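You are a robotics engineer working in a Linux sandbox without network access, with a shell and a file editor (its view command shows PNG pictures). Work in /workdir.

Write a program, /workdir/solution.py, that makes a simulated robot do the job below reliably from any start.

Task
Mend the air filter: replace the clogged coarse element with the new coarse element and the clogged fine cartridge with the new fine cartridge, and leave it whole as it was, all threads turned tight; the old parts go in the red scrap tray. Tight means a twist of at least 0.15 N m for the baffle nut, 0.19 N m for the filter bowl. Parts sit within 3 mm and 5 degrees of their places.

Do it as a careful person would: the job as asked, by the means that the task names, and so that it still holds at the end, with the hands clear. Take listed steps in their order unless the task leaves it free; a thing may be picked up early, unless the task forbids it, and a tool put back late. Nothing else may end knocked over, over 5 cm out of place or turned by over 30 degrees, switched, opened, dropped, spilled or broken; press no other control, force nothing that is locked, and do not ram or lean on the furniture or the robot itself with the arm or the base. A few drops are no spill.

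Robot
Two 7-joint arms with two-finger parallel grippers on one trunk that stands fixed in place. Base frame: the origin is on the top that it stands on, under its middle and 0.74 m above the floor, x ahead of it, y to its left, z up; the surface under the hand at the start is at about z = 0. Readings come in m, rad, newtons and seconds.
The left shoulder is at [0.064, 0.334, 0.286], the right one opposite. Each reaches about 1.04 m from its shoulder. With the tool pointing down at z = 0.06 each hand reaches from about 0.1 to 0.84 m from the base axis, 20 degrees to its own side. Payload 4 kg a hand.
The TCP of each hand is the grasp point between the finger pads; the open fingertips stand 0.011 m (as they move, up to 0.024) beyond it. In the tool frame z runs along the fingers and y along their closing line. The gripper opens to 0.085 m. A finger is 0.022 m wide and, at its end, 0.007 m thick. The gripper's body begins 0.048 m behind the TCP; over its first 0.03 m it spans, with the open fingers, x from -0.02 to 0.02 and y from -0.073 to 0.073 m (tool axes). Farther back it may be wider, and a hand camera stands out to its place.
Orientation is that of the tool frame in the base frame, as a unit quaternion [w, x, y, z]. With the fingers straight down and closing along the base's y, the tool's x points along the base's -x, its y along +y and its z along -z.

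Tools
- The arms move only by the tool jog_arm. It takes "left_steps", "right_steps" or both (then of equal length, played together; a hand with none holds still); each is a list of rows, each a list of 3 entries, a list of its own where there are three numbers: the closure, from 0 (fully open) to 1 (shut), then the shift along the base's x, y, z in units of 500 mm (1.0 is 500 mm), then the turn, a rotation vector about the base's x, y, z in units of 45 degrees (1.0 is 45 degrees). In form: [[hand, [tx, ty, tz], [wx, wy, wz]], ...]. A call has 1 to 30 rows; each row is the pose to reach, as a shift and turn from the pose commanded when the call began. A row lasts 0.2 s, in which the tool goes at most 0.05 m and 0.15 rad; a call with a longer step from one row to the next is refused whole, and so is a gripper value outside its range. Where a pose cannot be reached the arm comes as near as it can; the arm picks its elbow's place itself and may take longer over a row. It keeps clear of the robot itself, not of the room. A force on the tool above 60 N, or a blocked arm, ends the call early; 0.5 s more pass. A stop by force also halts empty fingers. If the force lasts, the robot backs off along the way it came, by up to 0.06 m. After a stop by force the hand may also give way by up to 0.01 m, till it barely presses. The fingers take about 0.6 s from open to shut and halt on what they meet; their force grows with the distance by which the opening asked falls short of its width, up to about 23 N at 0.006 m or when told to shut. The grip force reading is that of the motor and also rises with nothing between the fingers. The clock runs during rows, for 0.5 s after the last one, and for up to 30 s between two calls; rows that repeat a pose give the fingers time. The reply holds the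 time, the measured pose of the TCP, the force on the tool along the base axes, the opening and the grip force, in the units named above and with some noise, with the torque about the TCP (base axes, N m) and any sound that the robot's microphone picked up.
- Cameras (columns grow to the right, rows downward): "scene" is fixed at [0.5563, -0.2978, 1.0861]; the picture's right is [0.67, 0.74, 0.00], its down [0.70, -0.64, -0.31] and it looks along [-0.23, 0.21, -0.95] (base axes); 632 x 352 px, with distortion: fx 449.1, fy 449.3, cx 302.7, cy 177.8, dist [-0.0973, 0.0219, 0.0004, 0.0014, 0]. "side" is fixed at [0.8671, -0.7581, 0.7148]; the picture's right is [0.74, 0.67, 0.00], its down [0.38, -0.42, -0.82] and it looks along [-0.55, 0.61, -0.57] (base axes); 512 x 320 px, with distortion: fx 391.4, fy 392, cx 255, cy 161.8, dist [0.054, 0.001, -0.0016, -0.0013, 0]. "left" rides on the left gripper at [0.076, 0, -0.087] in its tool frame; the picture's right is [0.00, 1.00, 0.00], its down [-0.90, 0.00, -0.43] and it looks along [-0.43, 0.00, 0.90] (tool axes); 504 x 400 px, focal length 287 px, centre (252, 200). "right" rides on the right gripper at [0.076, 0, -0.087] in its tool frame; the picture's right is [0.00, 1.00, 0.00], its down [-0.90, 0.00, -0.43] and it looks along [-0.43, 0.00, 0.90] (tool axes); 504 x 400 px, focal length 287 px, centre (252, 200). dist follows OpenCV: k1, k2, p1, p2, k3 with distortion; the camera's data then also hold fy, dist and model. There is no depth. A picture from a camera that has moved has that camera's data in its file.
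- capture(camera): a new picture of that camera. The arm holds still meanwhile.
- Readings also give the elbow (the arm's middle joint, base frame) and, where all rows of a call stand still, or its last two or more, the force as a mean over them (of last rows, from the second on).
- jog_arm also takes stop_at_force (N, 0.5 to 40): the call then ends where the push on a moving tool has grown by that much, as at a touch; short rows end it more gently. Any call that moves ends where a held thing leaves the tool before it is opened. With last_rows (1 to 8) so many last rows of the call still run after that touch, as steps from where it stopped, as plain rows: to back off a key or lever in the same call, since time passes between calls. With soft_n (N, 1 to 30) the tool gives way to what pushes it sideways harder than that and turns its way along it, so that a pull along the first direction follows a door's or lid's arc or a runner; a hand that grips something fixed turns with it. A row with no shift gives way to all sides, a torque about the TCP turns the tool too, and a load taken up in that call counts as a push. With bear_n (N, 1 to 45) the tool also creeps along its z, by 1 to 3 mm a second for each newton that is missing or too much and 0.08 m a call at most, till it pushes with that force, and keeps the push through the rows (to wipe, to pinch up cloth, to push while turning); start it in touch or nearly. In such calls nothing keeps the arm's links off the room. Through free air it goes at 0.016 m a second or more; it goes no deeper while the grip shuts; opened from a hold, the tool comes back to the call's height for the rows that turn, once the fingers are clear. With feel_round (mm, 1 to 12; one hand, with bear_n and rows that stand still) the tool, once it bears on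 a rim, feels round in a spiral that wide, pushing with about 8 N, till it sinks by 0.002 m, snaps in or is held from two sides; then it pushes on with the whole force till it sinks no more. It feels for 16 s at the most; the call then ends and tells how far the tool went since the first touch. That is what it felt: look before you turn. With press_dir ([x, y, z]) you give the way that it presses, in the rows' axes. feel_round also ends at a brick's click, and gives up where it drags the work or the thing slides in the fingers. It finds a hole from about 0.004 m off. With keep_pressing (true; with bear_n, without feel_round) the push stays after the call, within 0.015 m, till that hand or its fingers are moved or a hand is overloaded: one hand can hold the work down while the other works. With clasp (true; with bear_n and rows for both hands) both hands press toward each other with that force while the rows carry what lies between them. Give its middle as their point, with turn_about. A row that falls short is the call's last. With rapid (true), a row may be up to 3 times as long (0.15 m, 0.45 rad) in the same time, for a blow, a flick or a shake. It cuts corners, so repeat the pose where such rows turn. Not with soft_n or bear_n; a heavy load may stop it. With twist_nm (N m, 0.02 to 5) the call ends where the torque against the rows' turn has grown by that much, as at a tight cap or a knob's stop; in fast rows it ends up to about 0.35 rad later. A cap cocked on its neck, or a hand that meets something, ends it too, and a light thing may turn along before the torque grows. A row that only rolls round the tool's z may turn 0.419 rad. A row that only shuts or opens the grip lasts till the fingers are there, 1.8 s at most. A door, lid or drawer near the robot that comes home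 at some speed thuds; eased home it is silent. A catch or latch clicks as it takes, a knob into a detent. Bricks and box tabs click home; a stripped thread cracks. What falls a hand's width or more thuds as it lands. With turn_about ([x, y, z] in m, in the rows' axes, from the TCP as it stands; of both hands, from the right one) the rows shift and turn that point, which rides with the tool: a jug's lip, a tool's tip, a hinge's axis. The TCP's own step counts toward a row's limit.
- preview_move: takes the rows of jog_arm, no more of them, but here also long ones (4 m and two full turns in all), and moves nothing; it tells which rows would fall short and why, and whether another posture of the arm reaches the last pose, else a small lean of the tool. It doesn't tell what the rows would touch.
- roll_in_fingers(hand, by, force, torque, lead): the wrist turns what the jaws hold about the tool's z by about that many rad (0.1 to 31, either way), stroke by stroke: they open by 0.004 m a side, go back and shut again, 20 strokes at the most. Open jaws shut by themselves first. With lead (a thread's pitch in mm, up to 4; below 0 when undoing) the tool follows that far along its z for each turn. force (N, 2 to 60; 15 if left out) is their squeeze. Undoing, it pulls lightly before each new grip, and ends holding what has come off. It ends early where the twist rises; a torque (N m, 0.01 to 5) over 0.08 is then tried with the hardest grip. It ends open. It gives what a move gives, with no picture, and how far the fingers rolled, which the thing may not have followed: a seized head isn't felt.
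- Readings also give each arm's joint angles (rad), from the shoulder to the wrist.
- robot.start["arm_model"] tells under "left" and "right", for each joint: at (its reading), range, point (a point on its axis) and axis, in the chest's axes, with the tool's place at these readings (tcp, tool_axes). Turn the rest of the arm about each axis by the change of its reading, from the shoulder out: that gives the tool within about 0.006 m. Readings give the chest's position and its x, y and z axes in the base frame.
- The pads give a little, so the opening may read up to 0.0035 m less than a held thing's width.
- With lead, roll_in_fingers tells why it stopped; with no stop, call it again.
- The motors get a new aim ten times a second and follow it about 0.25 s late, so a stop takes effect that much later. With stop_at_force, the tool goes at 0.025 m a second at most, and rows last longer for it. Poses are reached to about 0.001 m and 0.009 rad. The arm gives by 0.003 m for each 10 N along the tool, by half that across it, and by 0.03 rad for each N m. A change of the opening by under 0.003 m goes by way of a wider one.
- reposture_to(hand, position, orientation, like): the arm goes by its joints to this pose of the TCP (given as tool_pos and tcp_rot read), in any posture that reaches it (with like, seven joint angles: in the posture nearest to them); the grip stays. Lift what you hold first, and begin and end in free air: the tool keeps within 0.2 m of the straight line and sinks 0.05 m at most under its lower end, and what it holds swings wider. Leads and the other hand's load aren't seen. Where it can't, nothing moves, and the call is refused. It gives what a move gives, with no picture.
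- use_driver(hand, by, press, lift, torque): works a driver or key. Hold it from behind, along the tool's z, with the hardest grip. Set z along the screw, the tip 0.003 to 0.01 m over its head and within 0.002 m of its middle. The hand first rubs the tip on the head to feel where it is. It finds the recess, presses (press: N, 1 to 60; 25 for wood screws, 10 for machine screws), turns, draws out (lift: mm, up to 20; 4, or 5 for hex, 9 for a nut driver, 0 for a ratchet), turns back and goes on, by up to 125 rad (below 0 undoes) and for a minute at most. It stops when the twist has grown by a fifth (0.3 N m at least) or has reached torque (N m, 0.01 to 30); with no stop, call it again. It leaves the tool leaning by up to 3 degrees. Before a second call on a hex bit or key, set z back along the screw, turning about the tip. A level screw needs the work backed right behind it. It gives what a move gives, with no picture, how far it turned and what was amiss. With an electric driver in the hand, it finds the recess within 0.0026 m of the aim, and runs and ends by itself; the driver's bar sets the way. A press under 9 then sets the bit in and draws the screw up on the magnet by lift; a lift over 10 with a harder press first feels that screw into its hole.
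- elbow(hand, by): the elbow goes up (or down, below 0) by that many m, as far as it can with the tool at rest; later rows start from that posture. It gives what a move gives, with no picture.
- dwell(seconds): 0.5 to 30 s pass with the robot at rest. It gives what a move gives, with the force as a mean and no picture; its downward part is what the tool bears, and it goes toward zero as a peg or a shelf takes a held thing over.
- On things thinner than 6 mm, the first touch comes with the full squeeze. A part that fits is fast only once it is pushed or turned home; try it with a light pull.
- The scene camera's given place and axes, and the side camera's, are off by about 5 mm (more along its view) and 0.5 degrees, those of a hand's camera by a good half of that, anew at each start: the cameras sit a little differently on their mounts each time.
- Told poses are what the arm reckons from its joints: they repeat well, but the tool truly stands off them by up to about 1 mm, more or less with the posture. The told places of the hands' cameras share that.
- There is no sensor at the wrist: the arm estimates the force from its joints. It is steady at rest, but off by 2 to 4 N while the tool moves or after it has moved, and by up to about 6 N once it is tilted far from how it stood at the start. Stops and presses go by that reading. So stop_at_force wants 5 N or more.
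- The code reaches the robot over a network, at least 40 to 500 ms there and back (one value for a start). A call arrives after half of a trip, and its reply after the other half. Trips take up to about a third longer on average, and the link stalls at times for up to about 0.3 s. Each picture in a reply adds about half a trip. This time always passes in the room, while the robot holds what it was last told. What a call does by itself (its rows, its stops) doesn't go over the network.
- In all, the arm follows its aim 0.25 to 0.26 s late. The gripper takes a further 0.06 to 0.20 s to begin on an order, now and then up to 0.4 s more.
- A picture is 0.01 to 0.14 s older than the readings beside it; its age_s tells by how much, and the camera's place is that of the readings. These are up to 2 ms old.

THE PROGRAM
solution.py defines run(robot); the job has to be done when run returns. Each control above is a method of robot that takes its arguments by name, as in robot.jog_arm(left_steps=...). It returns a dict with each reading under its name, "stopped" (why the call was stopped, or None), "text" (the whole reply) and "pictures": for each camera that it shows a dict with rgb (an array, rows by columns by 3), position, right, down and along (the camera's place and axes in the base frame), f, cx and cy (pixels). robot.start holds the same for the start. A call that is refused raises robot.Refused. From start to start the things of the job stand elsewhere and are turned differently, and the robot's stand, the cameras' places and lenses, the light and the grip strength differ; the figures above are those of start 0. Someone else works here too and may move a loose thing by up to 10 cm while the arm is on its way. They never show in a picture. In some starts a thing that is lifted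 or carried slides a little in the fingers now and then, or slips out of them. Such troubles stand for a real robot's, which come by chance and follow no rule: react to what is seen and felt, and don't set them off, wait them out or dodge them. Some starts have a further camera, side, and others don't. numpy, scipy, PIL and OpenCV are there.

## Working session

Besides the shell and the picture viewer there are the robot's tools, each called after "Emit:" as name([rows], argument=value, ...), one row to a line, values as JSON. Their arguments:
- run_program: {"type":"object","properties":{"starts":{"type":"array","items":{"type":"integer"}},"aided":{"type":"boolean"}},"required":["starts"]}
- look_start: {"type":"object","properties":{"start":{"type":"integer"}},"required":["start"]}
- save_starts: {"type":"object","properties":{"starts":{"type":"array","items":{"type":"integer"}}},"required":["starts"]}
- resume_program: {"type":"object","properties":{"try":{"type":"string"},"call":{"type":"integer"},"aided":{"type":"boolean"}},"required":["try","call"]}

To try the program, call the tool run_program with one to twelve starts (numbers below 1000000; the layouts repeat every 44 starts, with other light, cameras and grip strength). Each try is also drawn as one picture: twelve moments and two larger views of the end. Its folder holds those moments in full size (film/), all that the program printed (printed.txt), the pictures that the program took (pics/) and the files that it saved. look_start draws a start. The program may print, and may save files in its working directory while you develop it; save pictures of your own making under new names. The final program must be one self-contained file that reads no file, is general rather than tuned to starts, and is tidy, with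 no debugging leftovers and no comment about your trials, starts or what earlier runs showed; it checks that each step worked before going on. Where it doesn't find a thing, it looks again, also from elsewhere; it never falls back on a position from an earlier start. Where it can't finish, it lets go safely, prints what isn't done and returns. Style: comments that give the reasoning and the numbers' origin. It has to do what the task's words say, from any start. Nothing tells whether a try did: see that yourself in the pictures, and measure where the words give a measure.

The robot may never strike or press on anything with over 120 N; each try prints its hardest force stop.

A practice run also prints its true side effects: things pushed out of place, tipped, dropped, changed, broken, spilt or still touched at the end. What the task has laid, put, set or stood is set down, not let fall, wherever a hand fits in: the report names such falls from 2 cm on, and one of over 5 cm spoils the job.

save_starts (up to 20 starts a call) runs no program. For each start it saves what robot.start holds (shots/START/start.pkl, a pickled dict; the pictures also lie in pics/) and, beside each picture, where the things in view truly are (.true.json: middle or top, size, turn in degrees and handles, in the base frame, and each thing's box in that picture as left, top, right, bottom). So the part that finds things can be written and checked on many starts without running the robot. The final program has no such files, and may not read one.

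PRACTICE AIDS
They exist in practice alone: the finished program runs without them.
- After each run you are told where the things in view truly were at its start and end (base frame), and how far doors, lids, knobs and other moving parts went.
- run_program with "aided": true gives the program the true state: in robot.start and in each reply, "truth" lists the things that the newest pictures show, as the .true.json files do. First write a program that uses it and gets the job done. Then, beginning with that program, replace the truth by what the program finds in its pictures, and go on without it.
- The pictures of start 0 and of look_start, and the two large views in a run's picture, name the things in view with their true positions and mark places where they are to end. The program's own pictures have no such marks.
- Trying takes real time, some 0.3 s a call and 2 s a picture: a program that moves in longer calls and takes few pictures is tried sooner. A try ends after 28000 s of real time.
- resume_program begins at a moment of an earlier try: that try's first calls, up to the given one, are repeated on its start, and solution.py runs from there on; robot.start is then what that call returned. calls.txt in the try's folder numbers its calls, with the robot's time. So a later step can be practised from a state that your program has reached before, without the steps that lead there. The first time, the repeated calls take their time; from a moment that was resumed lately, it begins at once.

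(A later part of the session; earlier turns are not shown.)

Emit:
run_program(starts=[17,61,105,149,193,237,281,325,369,413,457,501], aided=true)

```text
start 17: the program ran to its end; ended at 110 s after 91 calls; force stops 0; side effects: none; picture: runs/020_start17/film.png
truly, at the start (base frame, m): new coarse element middle [0.31, -0.228, 0.017], turned 171.0 degrees; new fine cartridge middle [0.16, -0.065, 0.028], turned -152.0 degrees; baffle nut middle [0.318, -0.1, 0.102], turned 0.0 degrees; filter bowl middle [0.318, -0.1, 0.109], turned 0.0 degrees; filter bowl middle [0.422, -0.1, 0.109], turned 0.0 degrees; clogged coarse element middle [0.318, -0.1, 0.079], turned 0.0 degrees; clogged fine cartridge middle [0.422, -0.1, 0.09], turned 0.0 degrees; red scrap tray top [0.63, -0.095, 0.004], turned 0.0 degrees; filter leaflet middle [0.466, 0.179, 0.133], turned 0.0 degrees; red scrap tray middle [0.63, -0.095, 0.018], turned 0.0 degrees
truly, at the end (base frame, m): new coarse element middle [0.31, -0.227, 0.017], turned 172.0 degrees; new fine cartridge middle [0.161, -0.065, 0.028], turned -152.0 degrees; baffle nut middle [0.318, -0.1, 0.102], turned 0.0 degrees; filter bowl middle [0.318, -0.1, 0.109], turned 0.0 degrees; filter bowl middle [0.422, -0.1, 0.109], turned 0.0 degrees; clogged coarse element middle [0.318, -0.1, 0.079], turned 0.0 degrees; clogged fine cartridge middle [0.422, -0.1, 0.09], turned 0.0 degrees; red scrap tray top [0.63, -0.095, 0.004], turned 0.0 degrees; filter leaflet middle [0.466, 0.179, 0.133], turned 0.0 degrees
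done

start 61: the program ran to its end; ended at 94 s after 88 calls; force stops 0; side effects: none; picture: runs/020_start61/film.png
truly, at the start (base frame, m): new coarse element middle [0.31, -0.228, 0.017], turned 171.0 degrees; new fine cartridge middle [0.16, -0.065, 0.028], turned -152.0 degrees; baffle nut middle [0.318, -0.1, 0.102], turned 0.0 degrees; filter bowl middle [0.318, -0.1, 0.109], turned 0.0 degrees; filter bowl middle [0.422, -0.1, 0.109], turned 0.0 degrees; clogged coarse element middle [0.318, -0.1, 0.079], turned 0.0 degrees; clogged fine cartridge middle [0.422, -0.1, 0.09], turned 0.0 degrees; red scrap tray top [0.63, -0.095, 0.004], turned 0.0 degrees; filter leaflet middle [0.466, 0.179, 0.133], turned 0.0 degrees; red scrap tray middle [0.63, -0.095, 0.018], turned 0.0 degrees
truly, at the end (base frame, m): new coarse element middle [0.31, -0.228, 0.017], turned 173.0 degrees; new fine cartridge middle [0.159, -0.067, 0.028], turned -151.0 degrees; baffle nut middle [0.318, -0.1, 0.102], turned 0.0 degrees; filter bowl middle [0.318, -0.1, 0.109], turned 0.0 degrees; filter bowl middle [0.422, -0.1, 0.109], turned 0.0 degrees; clogged coarse element middle [0.318, -0.1, 0.079], turned 0.0 degrees; clogged fine cartridge middle [0.422, -0.1, 0.09], turned 0.0 degrees; red scrap tray top [0.63, -0.095, 0.004], turned 0.0 degrees; filter leaflet middle [0.466, 0.179, 0.133], turned 0.0 degrees
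done

start 105: the program ran to its end; ended at 70 s after 67 calls; force stops 0; side effects: none; picture: runs/020_start105/film.png
truly, at the start (base frame, m): new coarse element middle [0.31, -0.228, 0.017], turned 171.0 degrees; new fine cartridge middle [0.16, -0.065, 0.028], turned -152.0 degrees; baffle nut middle [0.318, -0.1, 0.102], turned 0.0 degrees; filter bowl middle [0.318, -0.1, 0.109], turned 0.0 degrees; filter bowl middle [0.422, -0.1, 0.109], turned 0.0 degrees; clogged coarse element middle [0.318, -0.1, 0.079], turned 0.0 degrees; clogged fine cartridge middle [0.422, -0.1, 0.09], turned 0.0 degrees; red scrap tray top [0.63, -0.095, 0.004], turned 0.0 degrees; filter leaflet middle [0.466, 0.179, 0.133], turned 0.0 degrees; red scrap tray middle [0.63, -0.095, 0.018], turned 0.0 degrees
truly, at the end (base frame, m): new coarse element middle [0.225, -0.034, 0.013], turned -98.0 degrees; new fine cartridge middle [0.194, -0.267, 0.014], turned -75.0 degrees; baffle nut middle [0.318, -0.1, 0.102], turned 0.0 degrees; filter bowl middle [0.318, -0.1, 0.109], turned 0.0 degrees; filter bowl middle [0.422, -0.1, 0.109], turned 0.0 degrees; clogged coarse element middle [0.318, -0.1, 0.079], turned 0.0 degrees; clogged fine cartridge middle [0.422, -0.1, 0.09], turned 0.0 degrees; red scrap tray top [0.63, -0.095, 0.004], turned 0.0 degrees; filter leaflet middle [0.466, 0.179, 0.133], turned 0.0 degrees
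new coarse element at [np.float64(0.31), np.float64(-0.228), 0.24] slid [-0.0919  0.1227 -0.2017] 87 0.0
new coarse element going to [np.float64(0.31), np.float64(-0.228), 0.1] at [ 0.3086 -0.2285  0.2393] stopped in row 1 (right hand): the held thing left the tool; the commanded pose is now the measured one ['stopped in row 1 (right hand): the held thing left the tool; the commanded pose is now the measured one']
{'name': 'new coarse element', 'centre': [0.225, -0.034, 0.013], 'size': [0.026, 0.026, 0.034], 'yaw': -98.0, 'tilt': 90, 'foot_top_z': [-0.005, 0.031]} {'name': 'new coarse element', 'centre': [0.225, -0.034, 0.013], 'size': [0.026, 0.026, 0.034], 'yaw': -98.0, 'tilt': 90, 'foot_top_z': [-0.005, 0.031]}
new fine cartridge going to [np.float64(0.161), np.float64(-0.065), 0.24] at [ 0.1919 -0.0845  0.2402] stopped in row 7 (right hand): the held thing left the tool; the commanded pose is now the measured one ['heard: thud', 'stopped in row 7 (right hand): the held thing left the tool; the commanded pose is now the measured one']
{'name': 'new fine cartridge', 'centre': [0.194, -0.267, 0.014], 'size': [0.028, 0.028, 0.055], 'yaw': -75.0, 'tilt': 90, 'foot_top_z': [-0.001, 0.03]} {'name': 'new fine cartridge', 'centre': [0.194, -0.267, 0.014], 'size': [0.028, 0.028, 0.055], 'yaw': -75.0, 'tilt': 90, 'foot_top_z': [-0.001, 0.03]}
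done

start 149: the program ran to its end; ended at 94 s after 87 calls; force stops 0; side effects: none; picture: runs/020_start149/film.png
truly, at the start (base frame, m): new coarse element middle [0.31, -0.228, 0.017], turned 171.0 degrees; new fine cartridge middle [0.16, -0.065, 0.028], turned -152.0 degrees; baffle nut middle [0.318, -0.1, 0.102], turned 0.0 degrees; filter bowl middle [0.318, -0.1, 0.109], turned 0.0 degrees; filter bowl middle [0.422, -0.1, 0.109], turned 0.0 degrees; clogged coarse element middle [0.318, -0.1, 0.079], turned 0.0 degrees; clogged fine cartridge middle [0.422, -0.1, 0.09], turned 0.0 degrees; red scrap tray top [0.63, -0.095, 0.004], turned 0.0 degrees; filter leaflet middle [0.466, 0.179, 0.133], turned 0.0 degrees; red scrap tray middle [0.63, -0.095, 0.018], turned 0.0 degrees
truly, at the end (base frame, m): new coarse element middle [0.31, -0.228, 0.017], turned 172.0 degrees; new fine cartridge middle [0.159, -0.065, 0.028], turned -151.0 degrees; baffle nut middle [0.318, -0.1, 0.102], turned 0.0 degrees; filter bowl middle [0.318, -0.1, 0.109], turned 0.0 degrees; filter bowl middle [0.422, -0.1, 0.109], turned 0.0 degrees; clogged coarse element middle [0.318, -0.1, 0.079], turned 0.0 degrees; clogged fine cartridge middle [0.422, -0.1, 0.09], turned 0.0 degrees; red scrap tray top [0.63, -0.095, 0.004], turned 0.0 degrees; filter leaflet middle [0.466, 0.179, 0.133], turned 0.0 degrees
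done

start 193: the program ran to its end; ended at 100 s after 91 calls; force stops 0; side effects: none; picture: runs/020_start193/film.png
truly, at the start (base frame, m): new coarse element middle [0.31, -0.228, 0.017], turned 171.0 degrees; new fine cartridge middle [0.16, -0.065, 0.028], turned -152.0 degrees; baffle nut middle [0.318, -0.1, 0.102], turned 0.0 degrees; filter bowl middle [0.318, -0.1, 0.109], turned 0.0 degrees; filter bowl middle [0.422, -0.1, 0.109], turned 0.0 degrees; clogged coarse element middle [0.318, -0.1, 0.079], turned 0.0 degrees; clogged fine cartridge middle [0.422, -0.1, 0.09], turned 0.0 degrees; red scrap tray top [0.63, -0.095, 0.004], turned 0.0 degrees; filter leaflet middle [0.466, 0.179, 0.133], turned 0.0 degrees
truly, at the end (base frame, m): new coarse element middle [0.31, -0.227, 0.017], turned 177.0 degrees; new fine cartridge middle [0.158, -0.064, 0.028], turned -152.0 degrees; baffle nut middle [0.318, -0.1, 0.102], turned 0.0 degrees; filter bowl middle [0.318, -0.1, 0.109], turned 0.0 degrees; filter bowl middle [0.422, -0.1, 0.109], turned 0.0 degrees; clogged coarse element middle [0.318, -0.1, 0.079], turned 0.0 degrees; clogged fine cartridge middle [0.422, -0.1, 0.09], turned 0.0 degrees; red scrap tray top [0.63, -0.095, 0.004], turned 0.0 degrees; filter leaflet middle [0.466, 0.179, 0.133], turned 0.0 degrees
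done

start 237: the program ran to its end; ended at 111 s after 89 calls; force stops 0; side effects: none; picture: runs/020_start237/film.png
truly, at the start (base frame, m): new coarse element middle [0.31, -0.228, 0.017], turned 171.0 degrees; new fine cartridge middle [0.16, -0.065, 0.028], turned -152.0 degrees; baffle nut middle [0.318, -0.1, 0.102], turned 0.0 degrees; filter bowl middle [0.318, -0.1, 0.109], turned 0.0 degrees; filter bowl middle [0.422, -0.1, 0.109], turned 0.0 degrees; clogged coarse element middle [0.318, -0.1, 0.079], turned 0.0 degrees; clogged fine cartridge middle [0.422, -0.1, 0.09], turned 0.0 degrees; red scrap tray top [0.63, -0.095, 0.004], turned 0.0 degrees; filter leaflet middle [0.466, 0.179, 0.133], turned 0.0 degrees
truly, at the end (base frame, m): new coarse element middle [0.311, -0.227, 0.017], turned 174.0 degrees; new fine cartridge middle [0.16, -0.065, 0.028], turned -152.0 degrees; baffle nut middle [0.318, -0.1, 0.102], turned 0.0 degrees; filter bowl middle [0.318, -0.1, 0.109], turned 0.0 degrees; filter bowl middle [0.422, -0.1, 0.109], turned 0.0 degrees; clogged coarse element middle [0.318, -0.1, 0.079], turned 0.0 degrees; clogged fine cartridge middle [0.422, -0.1, 0.09], turned 0.0 degrees; red scrap tray top [0.63, -0.095, 0.004], turned 0.0 degrees; filter leaflet middle [0.466, 0.179, 0.133], turned 0.0 degrees
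new fine cartridge at [0.4, -0.22, 0.24] slid [-0.0005  0.0001  0.0021] 0 0.0277
new fine cartridge at [np.float64(0.16), np.float64(-0.065), 0.24] slid [-0.0002  0.      0.0024] 0 0.0277
new fine cartridge at [np.float64(0.16), np.float64(-0.065), 0.1] slid [-0.0003 -0.0007  0.0021] 0 0.0277
new fine cartridge at [np.float64(0.16), np.float64(-0.065), 0.24] slid [0.0018 0.0003 0.0002] 0 0.0277
done

start 281: the program ran to its end; ended at 103 s after 93 calls; force stops 0; side effects: none; picture: runs/020_start281/film.png
truly, at the start (base frame, m): new coarse element middle [0.31, -0.228, 0.017], turned 171.0 degrees; new fine cartridge middle [0.16, -0.065, 0.028], turned -152.0 degrees; baffle nut middle [0.318, -0.1, 0.102], turned 0.0 degrees; filter bowl middle [0.318, -0.1, 0.109], turned 0.0 degrees; filter bowl middle [0.422, -0.1, 0.109], turned 0.0 degrees; clogged coarse element middle [0.318, -0.1, 0.079], turned 0.0 degrees; clogged fine cartridge middle [0.422, -0.1, 0.09], turned 0.0 degrees; red scrap tray top [0.63, -0.095, 0.004], turned 0.0 degrees; filter leaflet middle [0.466, 0.179, 0.133], turned 0.0 degrees; red scrap tray middle [0.63, -0.095, 0.018], turned 0.0 degrees
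truly, at the end (base frame, m): new coarse element middle [0.311, -0.227, 0.017], turned 172.0 degrees; new fine cartridge middle [0.159, -0.065, 0.028], turned -151.0 degrees; baffle nut middle [0.318, -0.1, 0.102], turned 0.0 degrees; filter bowl middle [0.318, -0.1, 0.109], turned 0.0 degrees; filter bowl middle [0.422, -0.1, 0.109], turned 0.0 degrees; clogged coarse element middle [0.318, -0.1, 0.079], turned 0.0 degrees; clogged fine cartridge middle [0.422, -0.1, 0.09], turned 0.0 degrees; red scrap tray top [0.63, -0.095, 0.004], turned 0.0 degrees; filter leaflet middle [0.466, 0.179, 0.133], turned 0.0 degrees
done

start 325: the program ran to its end; ended at 95 s after 88 calls; force stops 0; side effects: none; picture: runs/020_start325/film.png
truly, at the start (base frame, m): new coarse element middle [0.31, -0.228, 0.017], turned 171.0 degrees; new fine cartridge middle [0.16, -0.065, 0.028], turned -152.0 degrees; baffle nut middle [0.318, -0.1, 0.102], turned 0.0 degrees; filter bowl middle [0.318, -0.1, 0.109], turned 0.0 degrees; filter bowl middle [0.422, -0.1, 0.109], turned 0.0 degrees; clogged coarse element middle [0.318, -0.1, 0.079], turned 0.0 degrees; clogged fine cartridge middle [0.422, -0.1, 0.09], turned 0.0 degrees; red scrap tray top [0.63, -0.095, 0.004], turned 0.0 degrees; filter leaflet middle [0.466, 0.179, 0.133], turned 0.0 degrees
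truly, at the end (base frame, m): new coarse element middle [0.31, -0.227, 0.017], turned 172.0 degrees; new fine cartridge middle [0.16, -0.064, 0.028], turned -151.0 degrees; baffle nut middle [0.318, -0.1, 0.102], turned 0.0 degrees; filter bowl middle [0.318, -0.1, 0.109], turned 0.0 degrees; filter bowl middle [0.422, -0.1, 0.109], turned 0.0 degrees; clogged coarse element middle [0.318, -0.1, 0.079], turned 0.0 degrees; clogged fine cartridge middle [0.422, -0.1, 0.09], turned 0.0 degrees; red scrap tray top [0.63, -0.095, 0.004], turned 0.0 degrees; filter leaflet middle [0.466, 0.179, 0.133], turned 0.0 degrees
done

start 369: the program ran to its end; ended at 146 s after 92 calls; force stops 0; side effects: none; picture: runs/020_start369/film.png
truly, at the start (base frame, m): new coarse element middle [0.31, -0.228, 0.017], turned 171.0 degrees; new fine cartridge middle [0.16, -0.065, 0.028], turned -152.0 degrees; baffle nut middle [0.318, -0.1, 0.102], turned 0.0 degrees; filter bowl middle [0.318, -0.1, 0.109], turned 0.0 degrees; filter bowl middle [0.422, -0.1, 0.109], turned 0.0 degrees; clogged coarse element middle [0.318, -0.1, 0.079], turned 0.0 degrees; clogged fine cartridge middle [0.422, -0.1, 0.09], turned 0.0 degrees; red scrap tray top [0.63, -0.095, 0.004], turned 0.0 degrees; filter leaflet middle [0.466, 0.179, 0.133], turned 0.0 degrees
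truly, at the end (base frame, m): new coarse element middle [0.309, -0.229, 0.017], turned 173.0 degrees; new fine cartridge middle [0.157, -0.067, 0.028], turned -151.0 degrees; baffle nut middle [0.318, -0.1, 0.102], turned 0.0 degrees; filter bowl middle [0.318, -0.1, 0.109], turned 0.0 degrees; filter bowl middle [0.422, -0.1, 0.109], turned 0.0 degrees; clogged coarse element middle [0.318, -0.1, 0.079], turned 0.0 degrees; clogged fine cartridge middle [0.422, -0.1, 0.09], turned 0.0 degrees; red scrap tray top [0.63, -0.095, 0.004], turned 0.0 degrees; filter leaflet middle [0.466, 0.179, 0.133], turned 0.0 degrees
new fine cartridge at [np.float64(0.159), np.float64(-0.067), 0.24] slid [ 0.0005  0.0004 -0.0017] 0 0.0275
done

start 413: the program ran to its end; ended at 96 s after 89 calls; force stops 0; side effects: none; picture: runs/020_start413/film.png
truly, at the start (base frame, m): new coarse element middle [0.31, -0.228, 0.017], turned 171.0 degrees; new fine cartridge middle [0.16, -0.065, 0.028], turned -152.0 degrees; baffle nut middle [0.318, -0.1, 0.102], turned 0.0 degrees; filter bowl middle [0.318, -0.1, 0.109], turned 0.0 degrees; filter bowl middle [0.422, -0.1, 0.109], turned 0.0 degrees; clogged coarse element middle [0.318, -0.1, 0.079], turned 0.0 degrees; clogged fine cartridge middle [0.422, -0.1, 0.09], turned 0.0 degrees; red scrap tray top [0.63, -0.095, 0.004], turned 0.0 degrees; filter leaflet middle [0.466, 0.179, 0.133], turned 0.0 degrees
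truly, at the end (base frame, m): new coarse element middle [0.31, -0.228, 0.017], turned 175.0 degrees; new fine cartridge middle [0.159, -0.066, 0.028], turned -152.0 degrees; baffle nut middle [0.318, -0.1, 0.102], turned 0.0 degrees; filter bowl middle [0.318, -0.1, 0.109], turned 0.0 degrees; filter bowl middle [0.422, -0.1, 0.109], turned 0.0 degrees; clogged coarse element middle [0.318, -0.1, 0.079], turned 0.0 degrees; clogged fine cartridge middle [0.422, -0.1, 0.09], turned 0.0 degrees; red scrap tray top [0.63, -0.095, 0.004], turned 0.0 degrees; filter leaflet middle [0.466, 0.179, 0.133], turned 0.0 degrees
done

start 457: the program ran to its end; ended at 115 s after 92 calls; force stops 0; side effects: none; picture: runs/020_start457/film.png
truly, at the start (base frame, m): new coarse element middle [0.31, -0.228, 0.017], turned 171.0 degrees; new fine cartridge middle [0.16, -0.065, 0.028], turned -152.0 degrees; baffle nut middle [0.318, -0.1, 0.102], turned 0.0 degrees; filter bowl middle [0.318, -0.1, 0.109], turned 0.0 degrees; filter bowl middle [0.422, -0.1, 0.109], turned 0.0 degrees; clogged coarse element middle [0.318, -0.1, 0.079], turned 0.0 degrees; clogged fine cartridge middle [0.422, -0.1, 0.09], turned 0.0 degrees; red scrap tray top [0.63, -0.095, 0.004], turned 0.0 degrees; filter leaflet middle [0.466, 0.179, 0.133], turned 0.0 degrees
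truly, at the end (base frame, m): new coarse element middle [0.371, -0.196, 0.017], turned 172.0 degrees; new fine cartridge middle [0.16, -0.066, 0.028], turned -151.0 degrees; baffle nut middle [0.318, -0.1, 0.102], turned 0.0 degrees; filter bowl middle [0.318, -0.1, 0.109], turned 0.0 degrees; filter bowl middle [0.422, -0.1, 0.109], turned 0.0 degrees; clogged coarse element middle [0.318, -0.1, 0.079], turned 0.0 degrees; clogged fine cartridge middle [0.422, -0.1, 0.09], turned 0.0 degrees; red scrap tray top [0.63, -0.095, 0.004], turned 0.0 degrees; filter leaflet middle [0.466, 0.179, 0.133], turned 0.0 degrees
new coarse element MOVED [ 0.31  -0.228] [0.369, -0.195, 0.017]
done

start 501: the program ran to its end; ended at 114 s after 92 calls; force stops 0; side effects: none; picture: runs/020_start501/film.png
truly, at the start (base frame, m): new coarse element middle [0.31, -0.228, 0.017], turned 171.0 degrees; new fine cartridge middle [0.16, -0.065, 0.028], turned -152.0 degrees; baffle nut middle [0.318, -0.1, 0.102], turned 0.0 degrees; filter bowl middle [0.318, -0.1, 0.109], turned 0.0 degrees; filter bowl middle [0.422, -0.1, 0.109], turned 0.0 degrees; clogged coarse element middle [0.318, -0.1, 0.079], turned 0.0 degrees; clogged fine cartridge middle [0.422, -0.1, 0.09], turned 0.0 degrees; red scrap tray top [0.63, -0.095, 0.004], turned 0.0 degrees; filter leaflet middle [0.466, 0.179, 0.133], turned 0.0 degrees
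truly, at the end (base frame, m): new coarse element middle [0.311, -0.227, 0.017], turned 172.0 degrees; new fine cartridge middle [0.161, -0.065, 0.028], turned -152.0 degrees; baffle nut middle [0.318, -0.1, 0.102], turned 0.0 degrees; filter bowl middle [0.318, -0.1, 0.109], turned 0.0 degrees; filter bowl middle [0.422, -0.1, 0.109], turned 0.0 degrees; clogged coarse element middle [0.318, -0.1, 0.079], turned 0.0 degrees; clogged fine cartridge middle [0.422, -0.1, 0.09], turned 0.0 degrees; red scrap tray top [0.63, -0.095, 0.004], turned 0.0 degrees; filter leaflet middle [0.466, 0.179, 0.133], turned 0.0 degrees
done
```

```bash
cd /workdir && ls && cat lib0.py && cat cam.py && cat mos.py
```

```text
cam.py
lay.py
lib0.py
mos.py
pics
runs
shots
solution.py
start0
v
import numpy as np, cv2
from scipy.spatial.transform import Rotation as Rot
def q2R(q): return Rot.from_quat([q[1],q[2],q[3],q[0]]).as_matrix()
def R2q(R):
    q=Rot.from_matrix(R).as_quat(); return [float(q[3]),float(q[0]),float(q[1]),float(q[2])]
DOWN=np.diag([-1.,1,-1])
def Rz(a): return Rot.from_rotvec([0,0,a]).as_matrix()
def Ry(a): return Rot.from_rotvec([0,a,0]).as_matrix()
def Rx(a): return Rot.from_rotvec([a,0,0]).as_matrix()
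class Arm:
    def __init__(s,robot,hand):
        s.r=robot; s.h=hand; s.last=robot.start; s.c=0.
    def pos(s): return np.array(s.last[s.h+'_tool_pos'])
    def R(s): return q2R(s.last[s.h+'_tcp_rot'])
    def go(s,p=None,R=None,c=None,step=0.045,**kw):
        if c is not None: s.c=c
        p=s.pos() if p is None else np.array(p,float); R=s.R() if R is None else R
        while True:
            d=p-s.pos(); w=Rot.from_matrix(R@s.R().T).as_rotvec()
            n=int(max(1,np.ceil(np.linalg.norm(d)/step),np.ceil(np.linalg.norm(w)/0.14)))
            m=min(n,30)
            rows=[[s.c,list(d*(k+1)/n/0.5),list(w*(k+1)/n/(np.pi/4))] for k in range(m)]
            s.last=s.r.jog_arm(**{s.h+'_steps':rows},**kw)
            if s.last['stopped']:
                if 'stop_at_force' not in kw: raise RuntimeError(s.last['stopped'])
                break
            if m==n: break
        return s.last
    def look(s,cam,target,yaw=0.):
        # camera at cam looking at target
        a=np.array(target,float)-cam; a/=np.linalg.norm(a)
        right=Rz(yaw)@np.array([0,1.,0]); right-=a*(right@a); right/=np.linalg.norm(right)
        down=np.cross(a,right)
        C=np.array([[0,1,0],[-.903,0,-.43],[-.43,0,.903]]).T
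        R=np.array([right,down,a]).T@C.T
        R=Rot.from_matrix(R).as_matrix()
        return s.go(np.array(cam)-R@np.array([.076,0,-.087]),R)
def brief(r,h,tag=''):
    keep=[l for l in r['text'].split('\n') if not l.startswith(('left_','right_','chest','t:')) and 'joints allow' not in l and 'stopped' not in l and 'stops so' not in l]
    print(tag,'t',r.get('t'),'p',r.get(h+'_tool_pos'),'yaw %.2f'%np.arctan2(-q2R(r[h+'_tcp_rot'])[1,0],-q2R(r[h+'_tcp_rot'])[0,0]),'F',r.get(h+'_contact_force'),'T',r.get(h+'_wrist_torque'),'open',r.get(h+'_opening'),r.get(h+'_gripper_force'),'j7',r[h+'_joint angles'][6],'stop',(r['stopped'] or '')[:90],keep)
def tr(r,*names):
    for t in r.get('truth',[]):
        if 'centre' in t and any(n in t['name'] for n in names): print('    ',t['name'],t['centre'],t['yaw'],t['tilt'],t['foot_top_z'])
class Kin:
    def __init__(s,start,h):
        m=start['arm_model'][h]; C=np.array(start['chest axes']).T; o=np.array(start['chest position'])
        s.at=np.array(m['at']); s.lo,s.hi=np.array(m['range']).T
        s.P=np.array(m['point'])@C.T+o; s.A=np.array(m['axis'])@C.T; s.A/=np.linalg.norm(s.A,axis=1)[:,None]
        s.tcp=C@m['tcp']+o; s.R=Rot.from_matrix(C@np.array(m['tool_axes']).T).as_matrix()
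    def fk(s,q):
        R=np.eye(3); t=np.zeros(3); P=[];A=[]
        Rs=Rot.from_rotvec(s.A*(q-s.at)[:,None]).as_matrix()
        for i in range(7):
            P.append(R@s.P[i]+t); A.append(R@s.A[i])
            t=t+R@(s.P[i]-Rs[i]@s.P[i]); R=R@Rs[i]
        return R@s.tcp+t,R@s.R,np.array(P),np.array(A)
    def ik(s,p,R,q3=0.,q0=None):
        best=None
        az=np.arctan2(p[1]-s.P[0,1],p[0]-s.P[0,0])
        for j7 in (0.,2.,-2.):
            q=np.array([az*s.A[0,2],0.4,q3,1.5,0,1.2,j7])
            for it in range(60):
                t,Rt,P,A=s.fk(q)
                e=np.r_[p-t,0.3*Rot.from_matrix(R@Rt.T).as_rotvec()]
                if np.abs(e).max()<1e-5: break
                J=np.vstack([np.cross(A,t-P).T,0.3*A.T]); J[:,2]=0
                dq=J.T@np.linalg.solve(J@J.T+1e-5*np.eye(6),e); q=q+dq*min(1,0.5/np.abs(dq).max())
            q=(q+np.pi)%(2*np.pi)-np.pi
            if np.abs(e).max()<1e-4: return q
def repo(a,K,p,R,q3=0.):
    q=K.ik(np.array(p,float),R,q3)
    a.last=a.r.reposture_to(hand=a.h,position=list(map(float,p)),orientation=R2q(R),like=list(map(float,q)))
    if a.last['stopped']: raise RuntimeError(a.last['stopped'])
def post(a,tag=''):
    r=a.last;h=a.h
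    print(tag,r['t'],r[h+'_tool_pos'],'q',r[h+'_joint angles'],'elb',r[h+'_elbow'],r['stopped'])

Y=lambda a: Rz(a)@DOWN
def yaw(R): return np.arctan2(-R[1,0],-R[0,0])
def fine(a,p,Rr=None):
    for k in range(3):
        a.go(p,Rr)
        if np.abs(a.pos()-p).max()<0.0004: break
def rows_to(a,seq,**kw):
    """seq: (closure,dxyz,dyaw)"""
    rows=[[c,[float(x)/0.5 for x in d],[0,0,float(w)/(np.pi/4)]] for c,d,w in seq]
    a.last=a.r.jog_arm(**{a.h+'_steps':rows},**kw); a.c=seq[-1][0]; return a.last
def clos(w): return 1-w/0.085
import numpy as np,cv2,json,pickle,glob
def project(c,P):
    P=np.asarray(P,float); d=P-np.asarray(c['position'])
    z=d@np.asarray(c['along']); x=d@np.asarray(c['right'])/z; y=d@np.asarray(c['down'])/z
    if 'dist' in c:
        k1,k2,p1,p2,k3=c['dist']; r2=x*x+y*y; g=1+k1*r2+k2*r2*r2+k3*r2**3
        x,y=x*g+2*p1*x*y+p2*(r2+2*x*x),y*g+p1*(r2+2*y*y)+2*p2*x*y
    return np.stack([c['f']*x+c['cx'],c.get('fy',c['f'])*y+c['cy']],-1)
def load(f):
    c=json.load(open(f.replace('.png','.json'))); c['rgb']=cv2.imread(f)[...,::-1].copy(); return c
def truth(i):
    th={}
    for f in glob.glob(f'shots/{i}/pics/*.true.json'):
        for t in json.load(open(f))['things']:
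            if 'centre' in t: th[t['name']]=t
            elif 'top' in t and t['name'] not in th: th[t['name']]=dict(t,centre=t['top'])
    return th
def frame(i):
    t=truth(i)['clogged fine cartridge']; a=np.radians(t['yaw']); u=np.array([np.cos(a),np.sin(a),0]); v=np.array([-u[1],u[0],0])
    o=np.array(t['centre'])-0.052*u; o[2]=0
    return o,u,v
def start(i): return pickle.load(open(f'shots/{i}/start.pkl','rb'))
import cv2,sys,numpy as np
# usage: mos.py out cols scale files...
out,cols,sc=sys.argv[1],int(sys.argv[2]),float(sys.argv[3])
ims=[]
for f in sys.argv[4:]:
    im=cv2.resize(cv2.imread(f),None,fx=sc,fy=sc,interpolation=cv2.INTER_CUBIC if sc>1 else cv2.INTER_AREA)
    cv2.putText(im,f.replace('runs/','').replace('/pics',''),(3,12),0,0.4,(0,255,255),1)
    ims.append(im)
h=max(i.shape[0] for i in ims); w=max(i.shape[1] for i in ims)
rows=(len(ims)+cols-1)//cols
M=np.zeros((rows*h,cols*w,3),np.uint8)
for k,i in enumerate(ims): M[k//cols*h:k//cols*h+i.shape[0],k%cols*w:k%cols*w+i.shape[1]]=i
cv2.imwrite(out,M)
```

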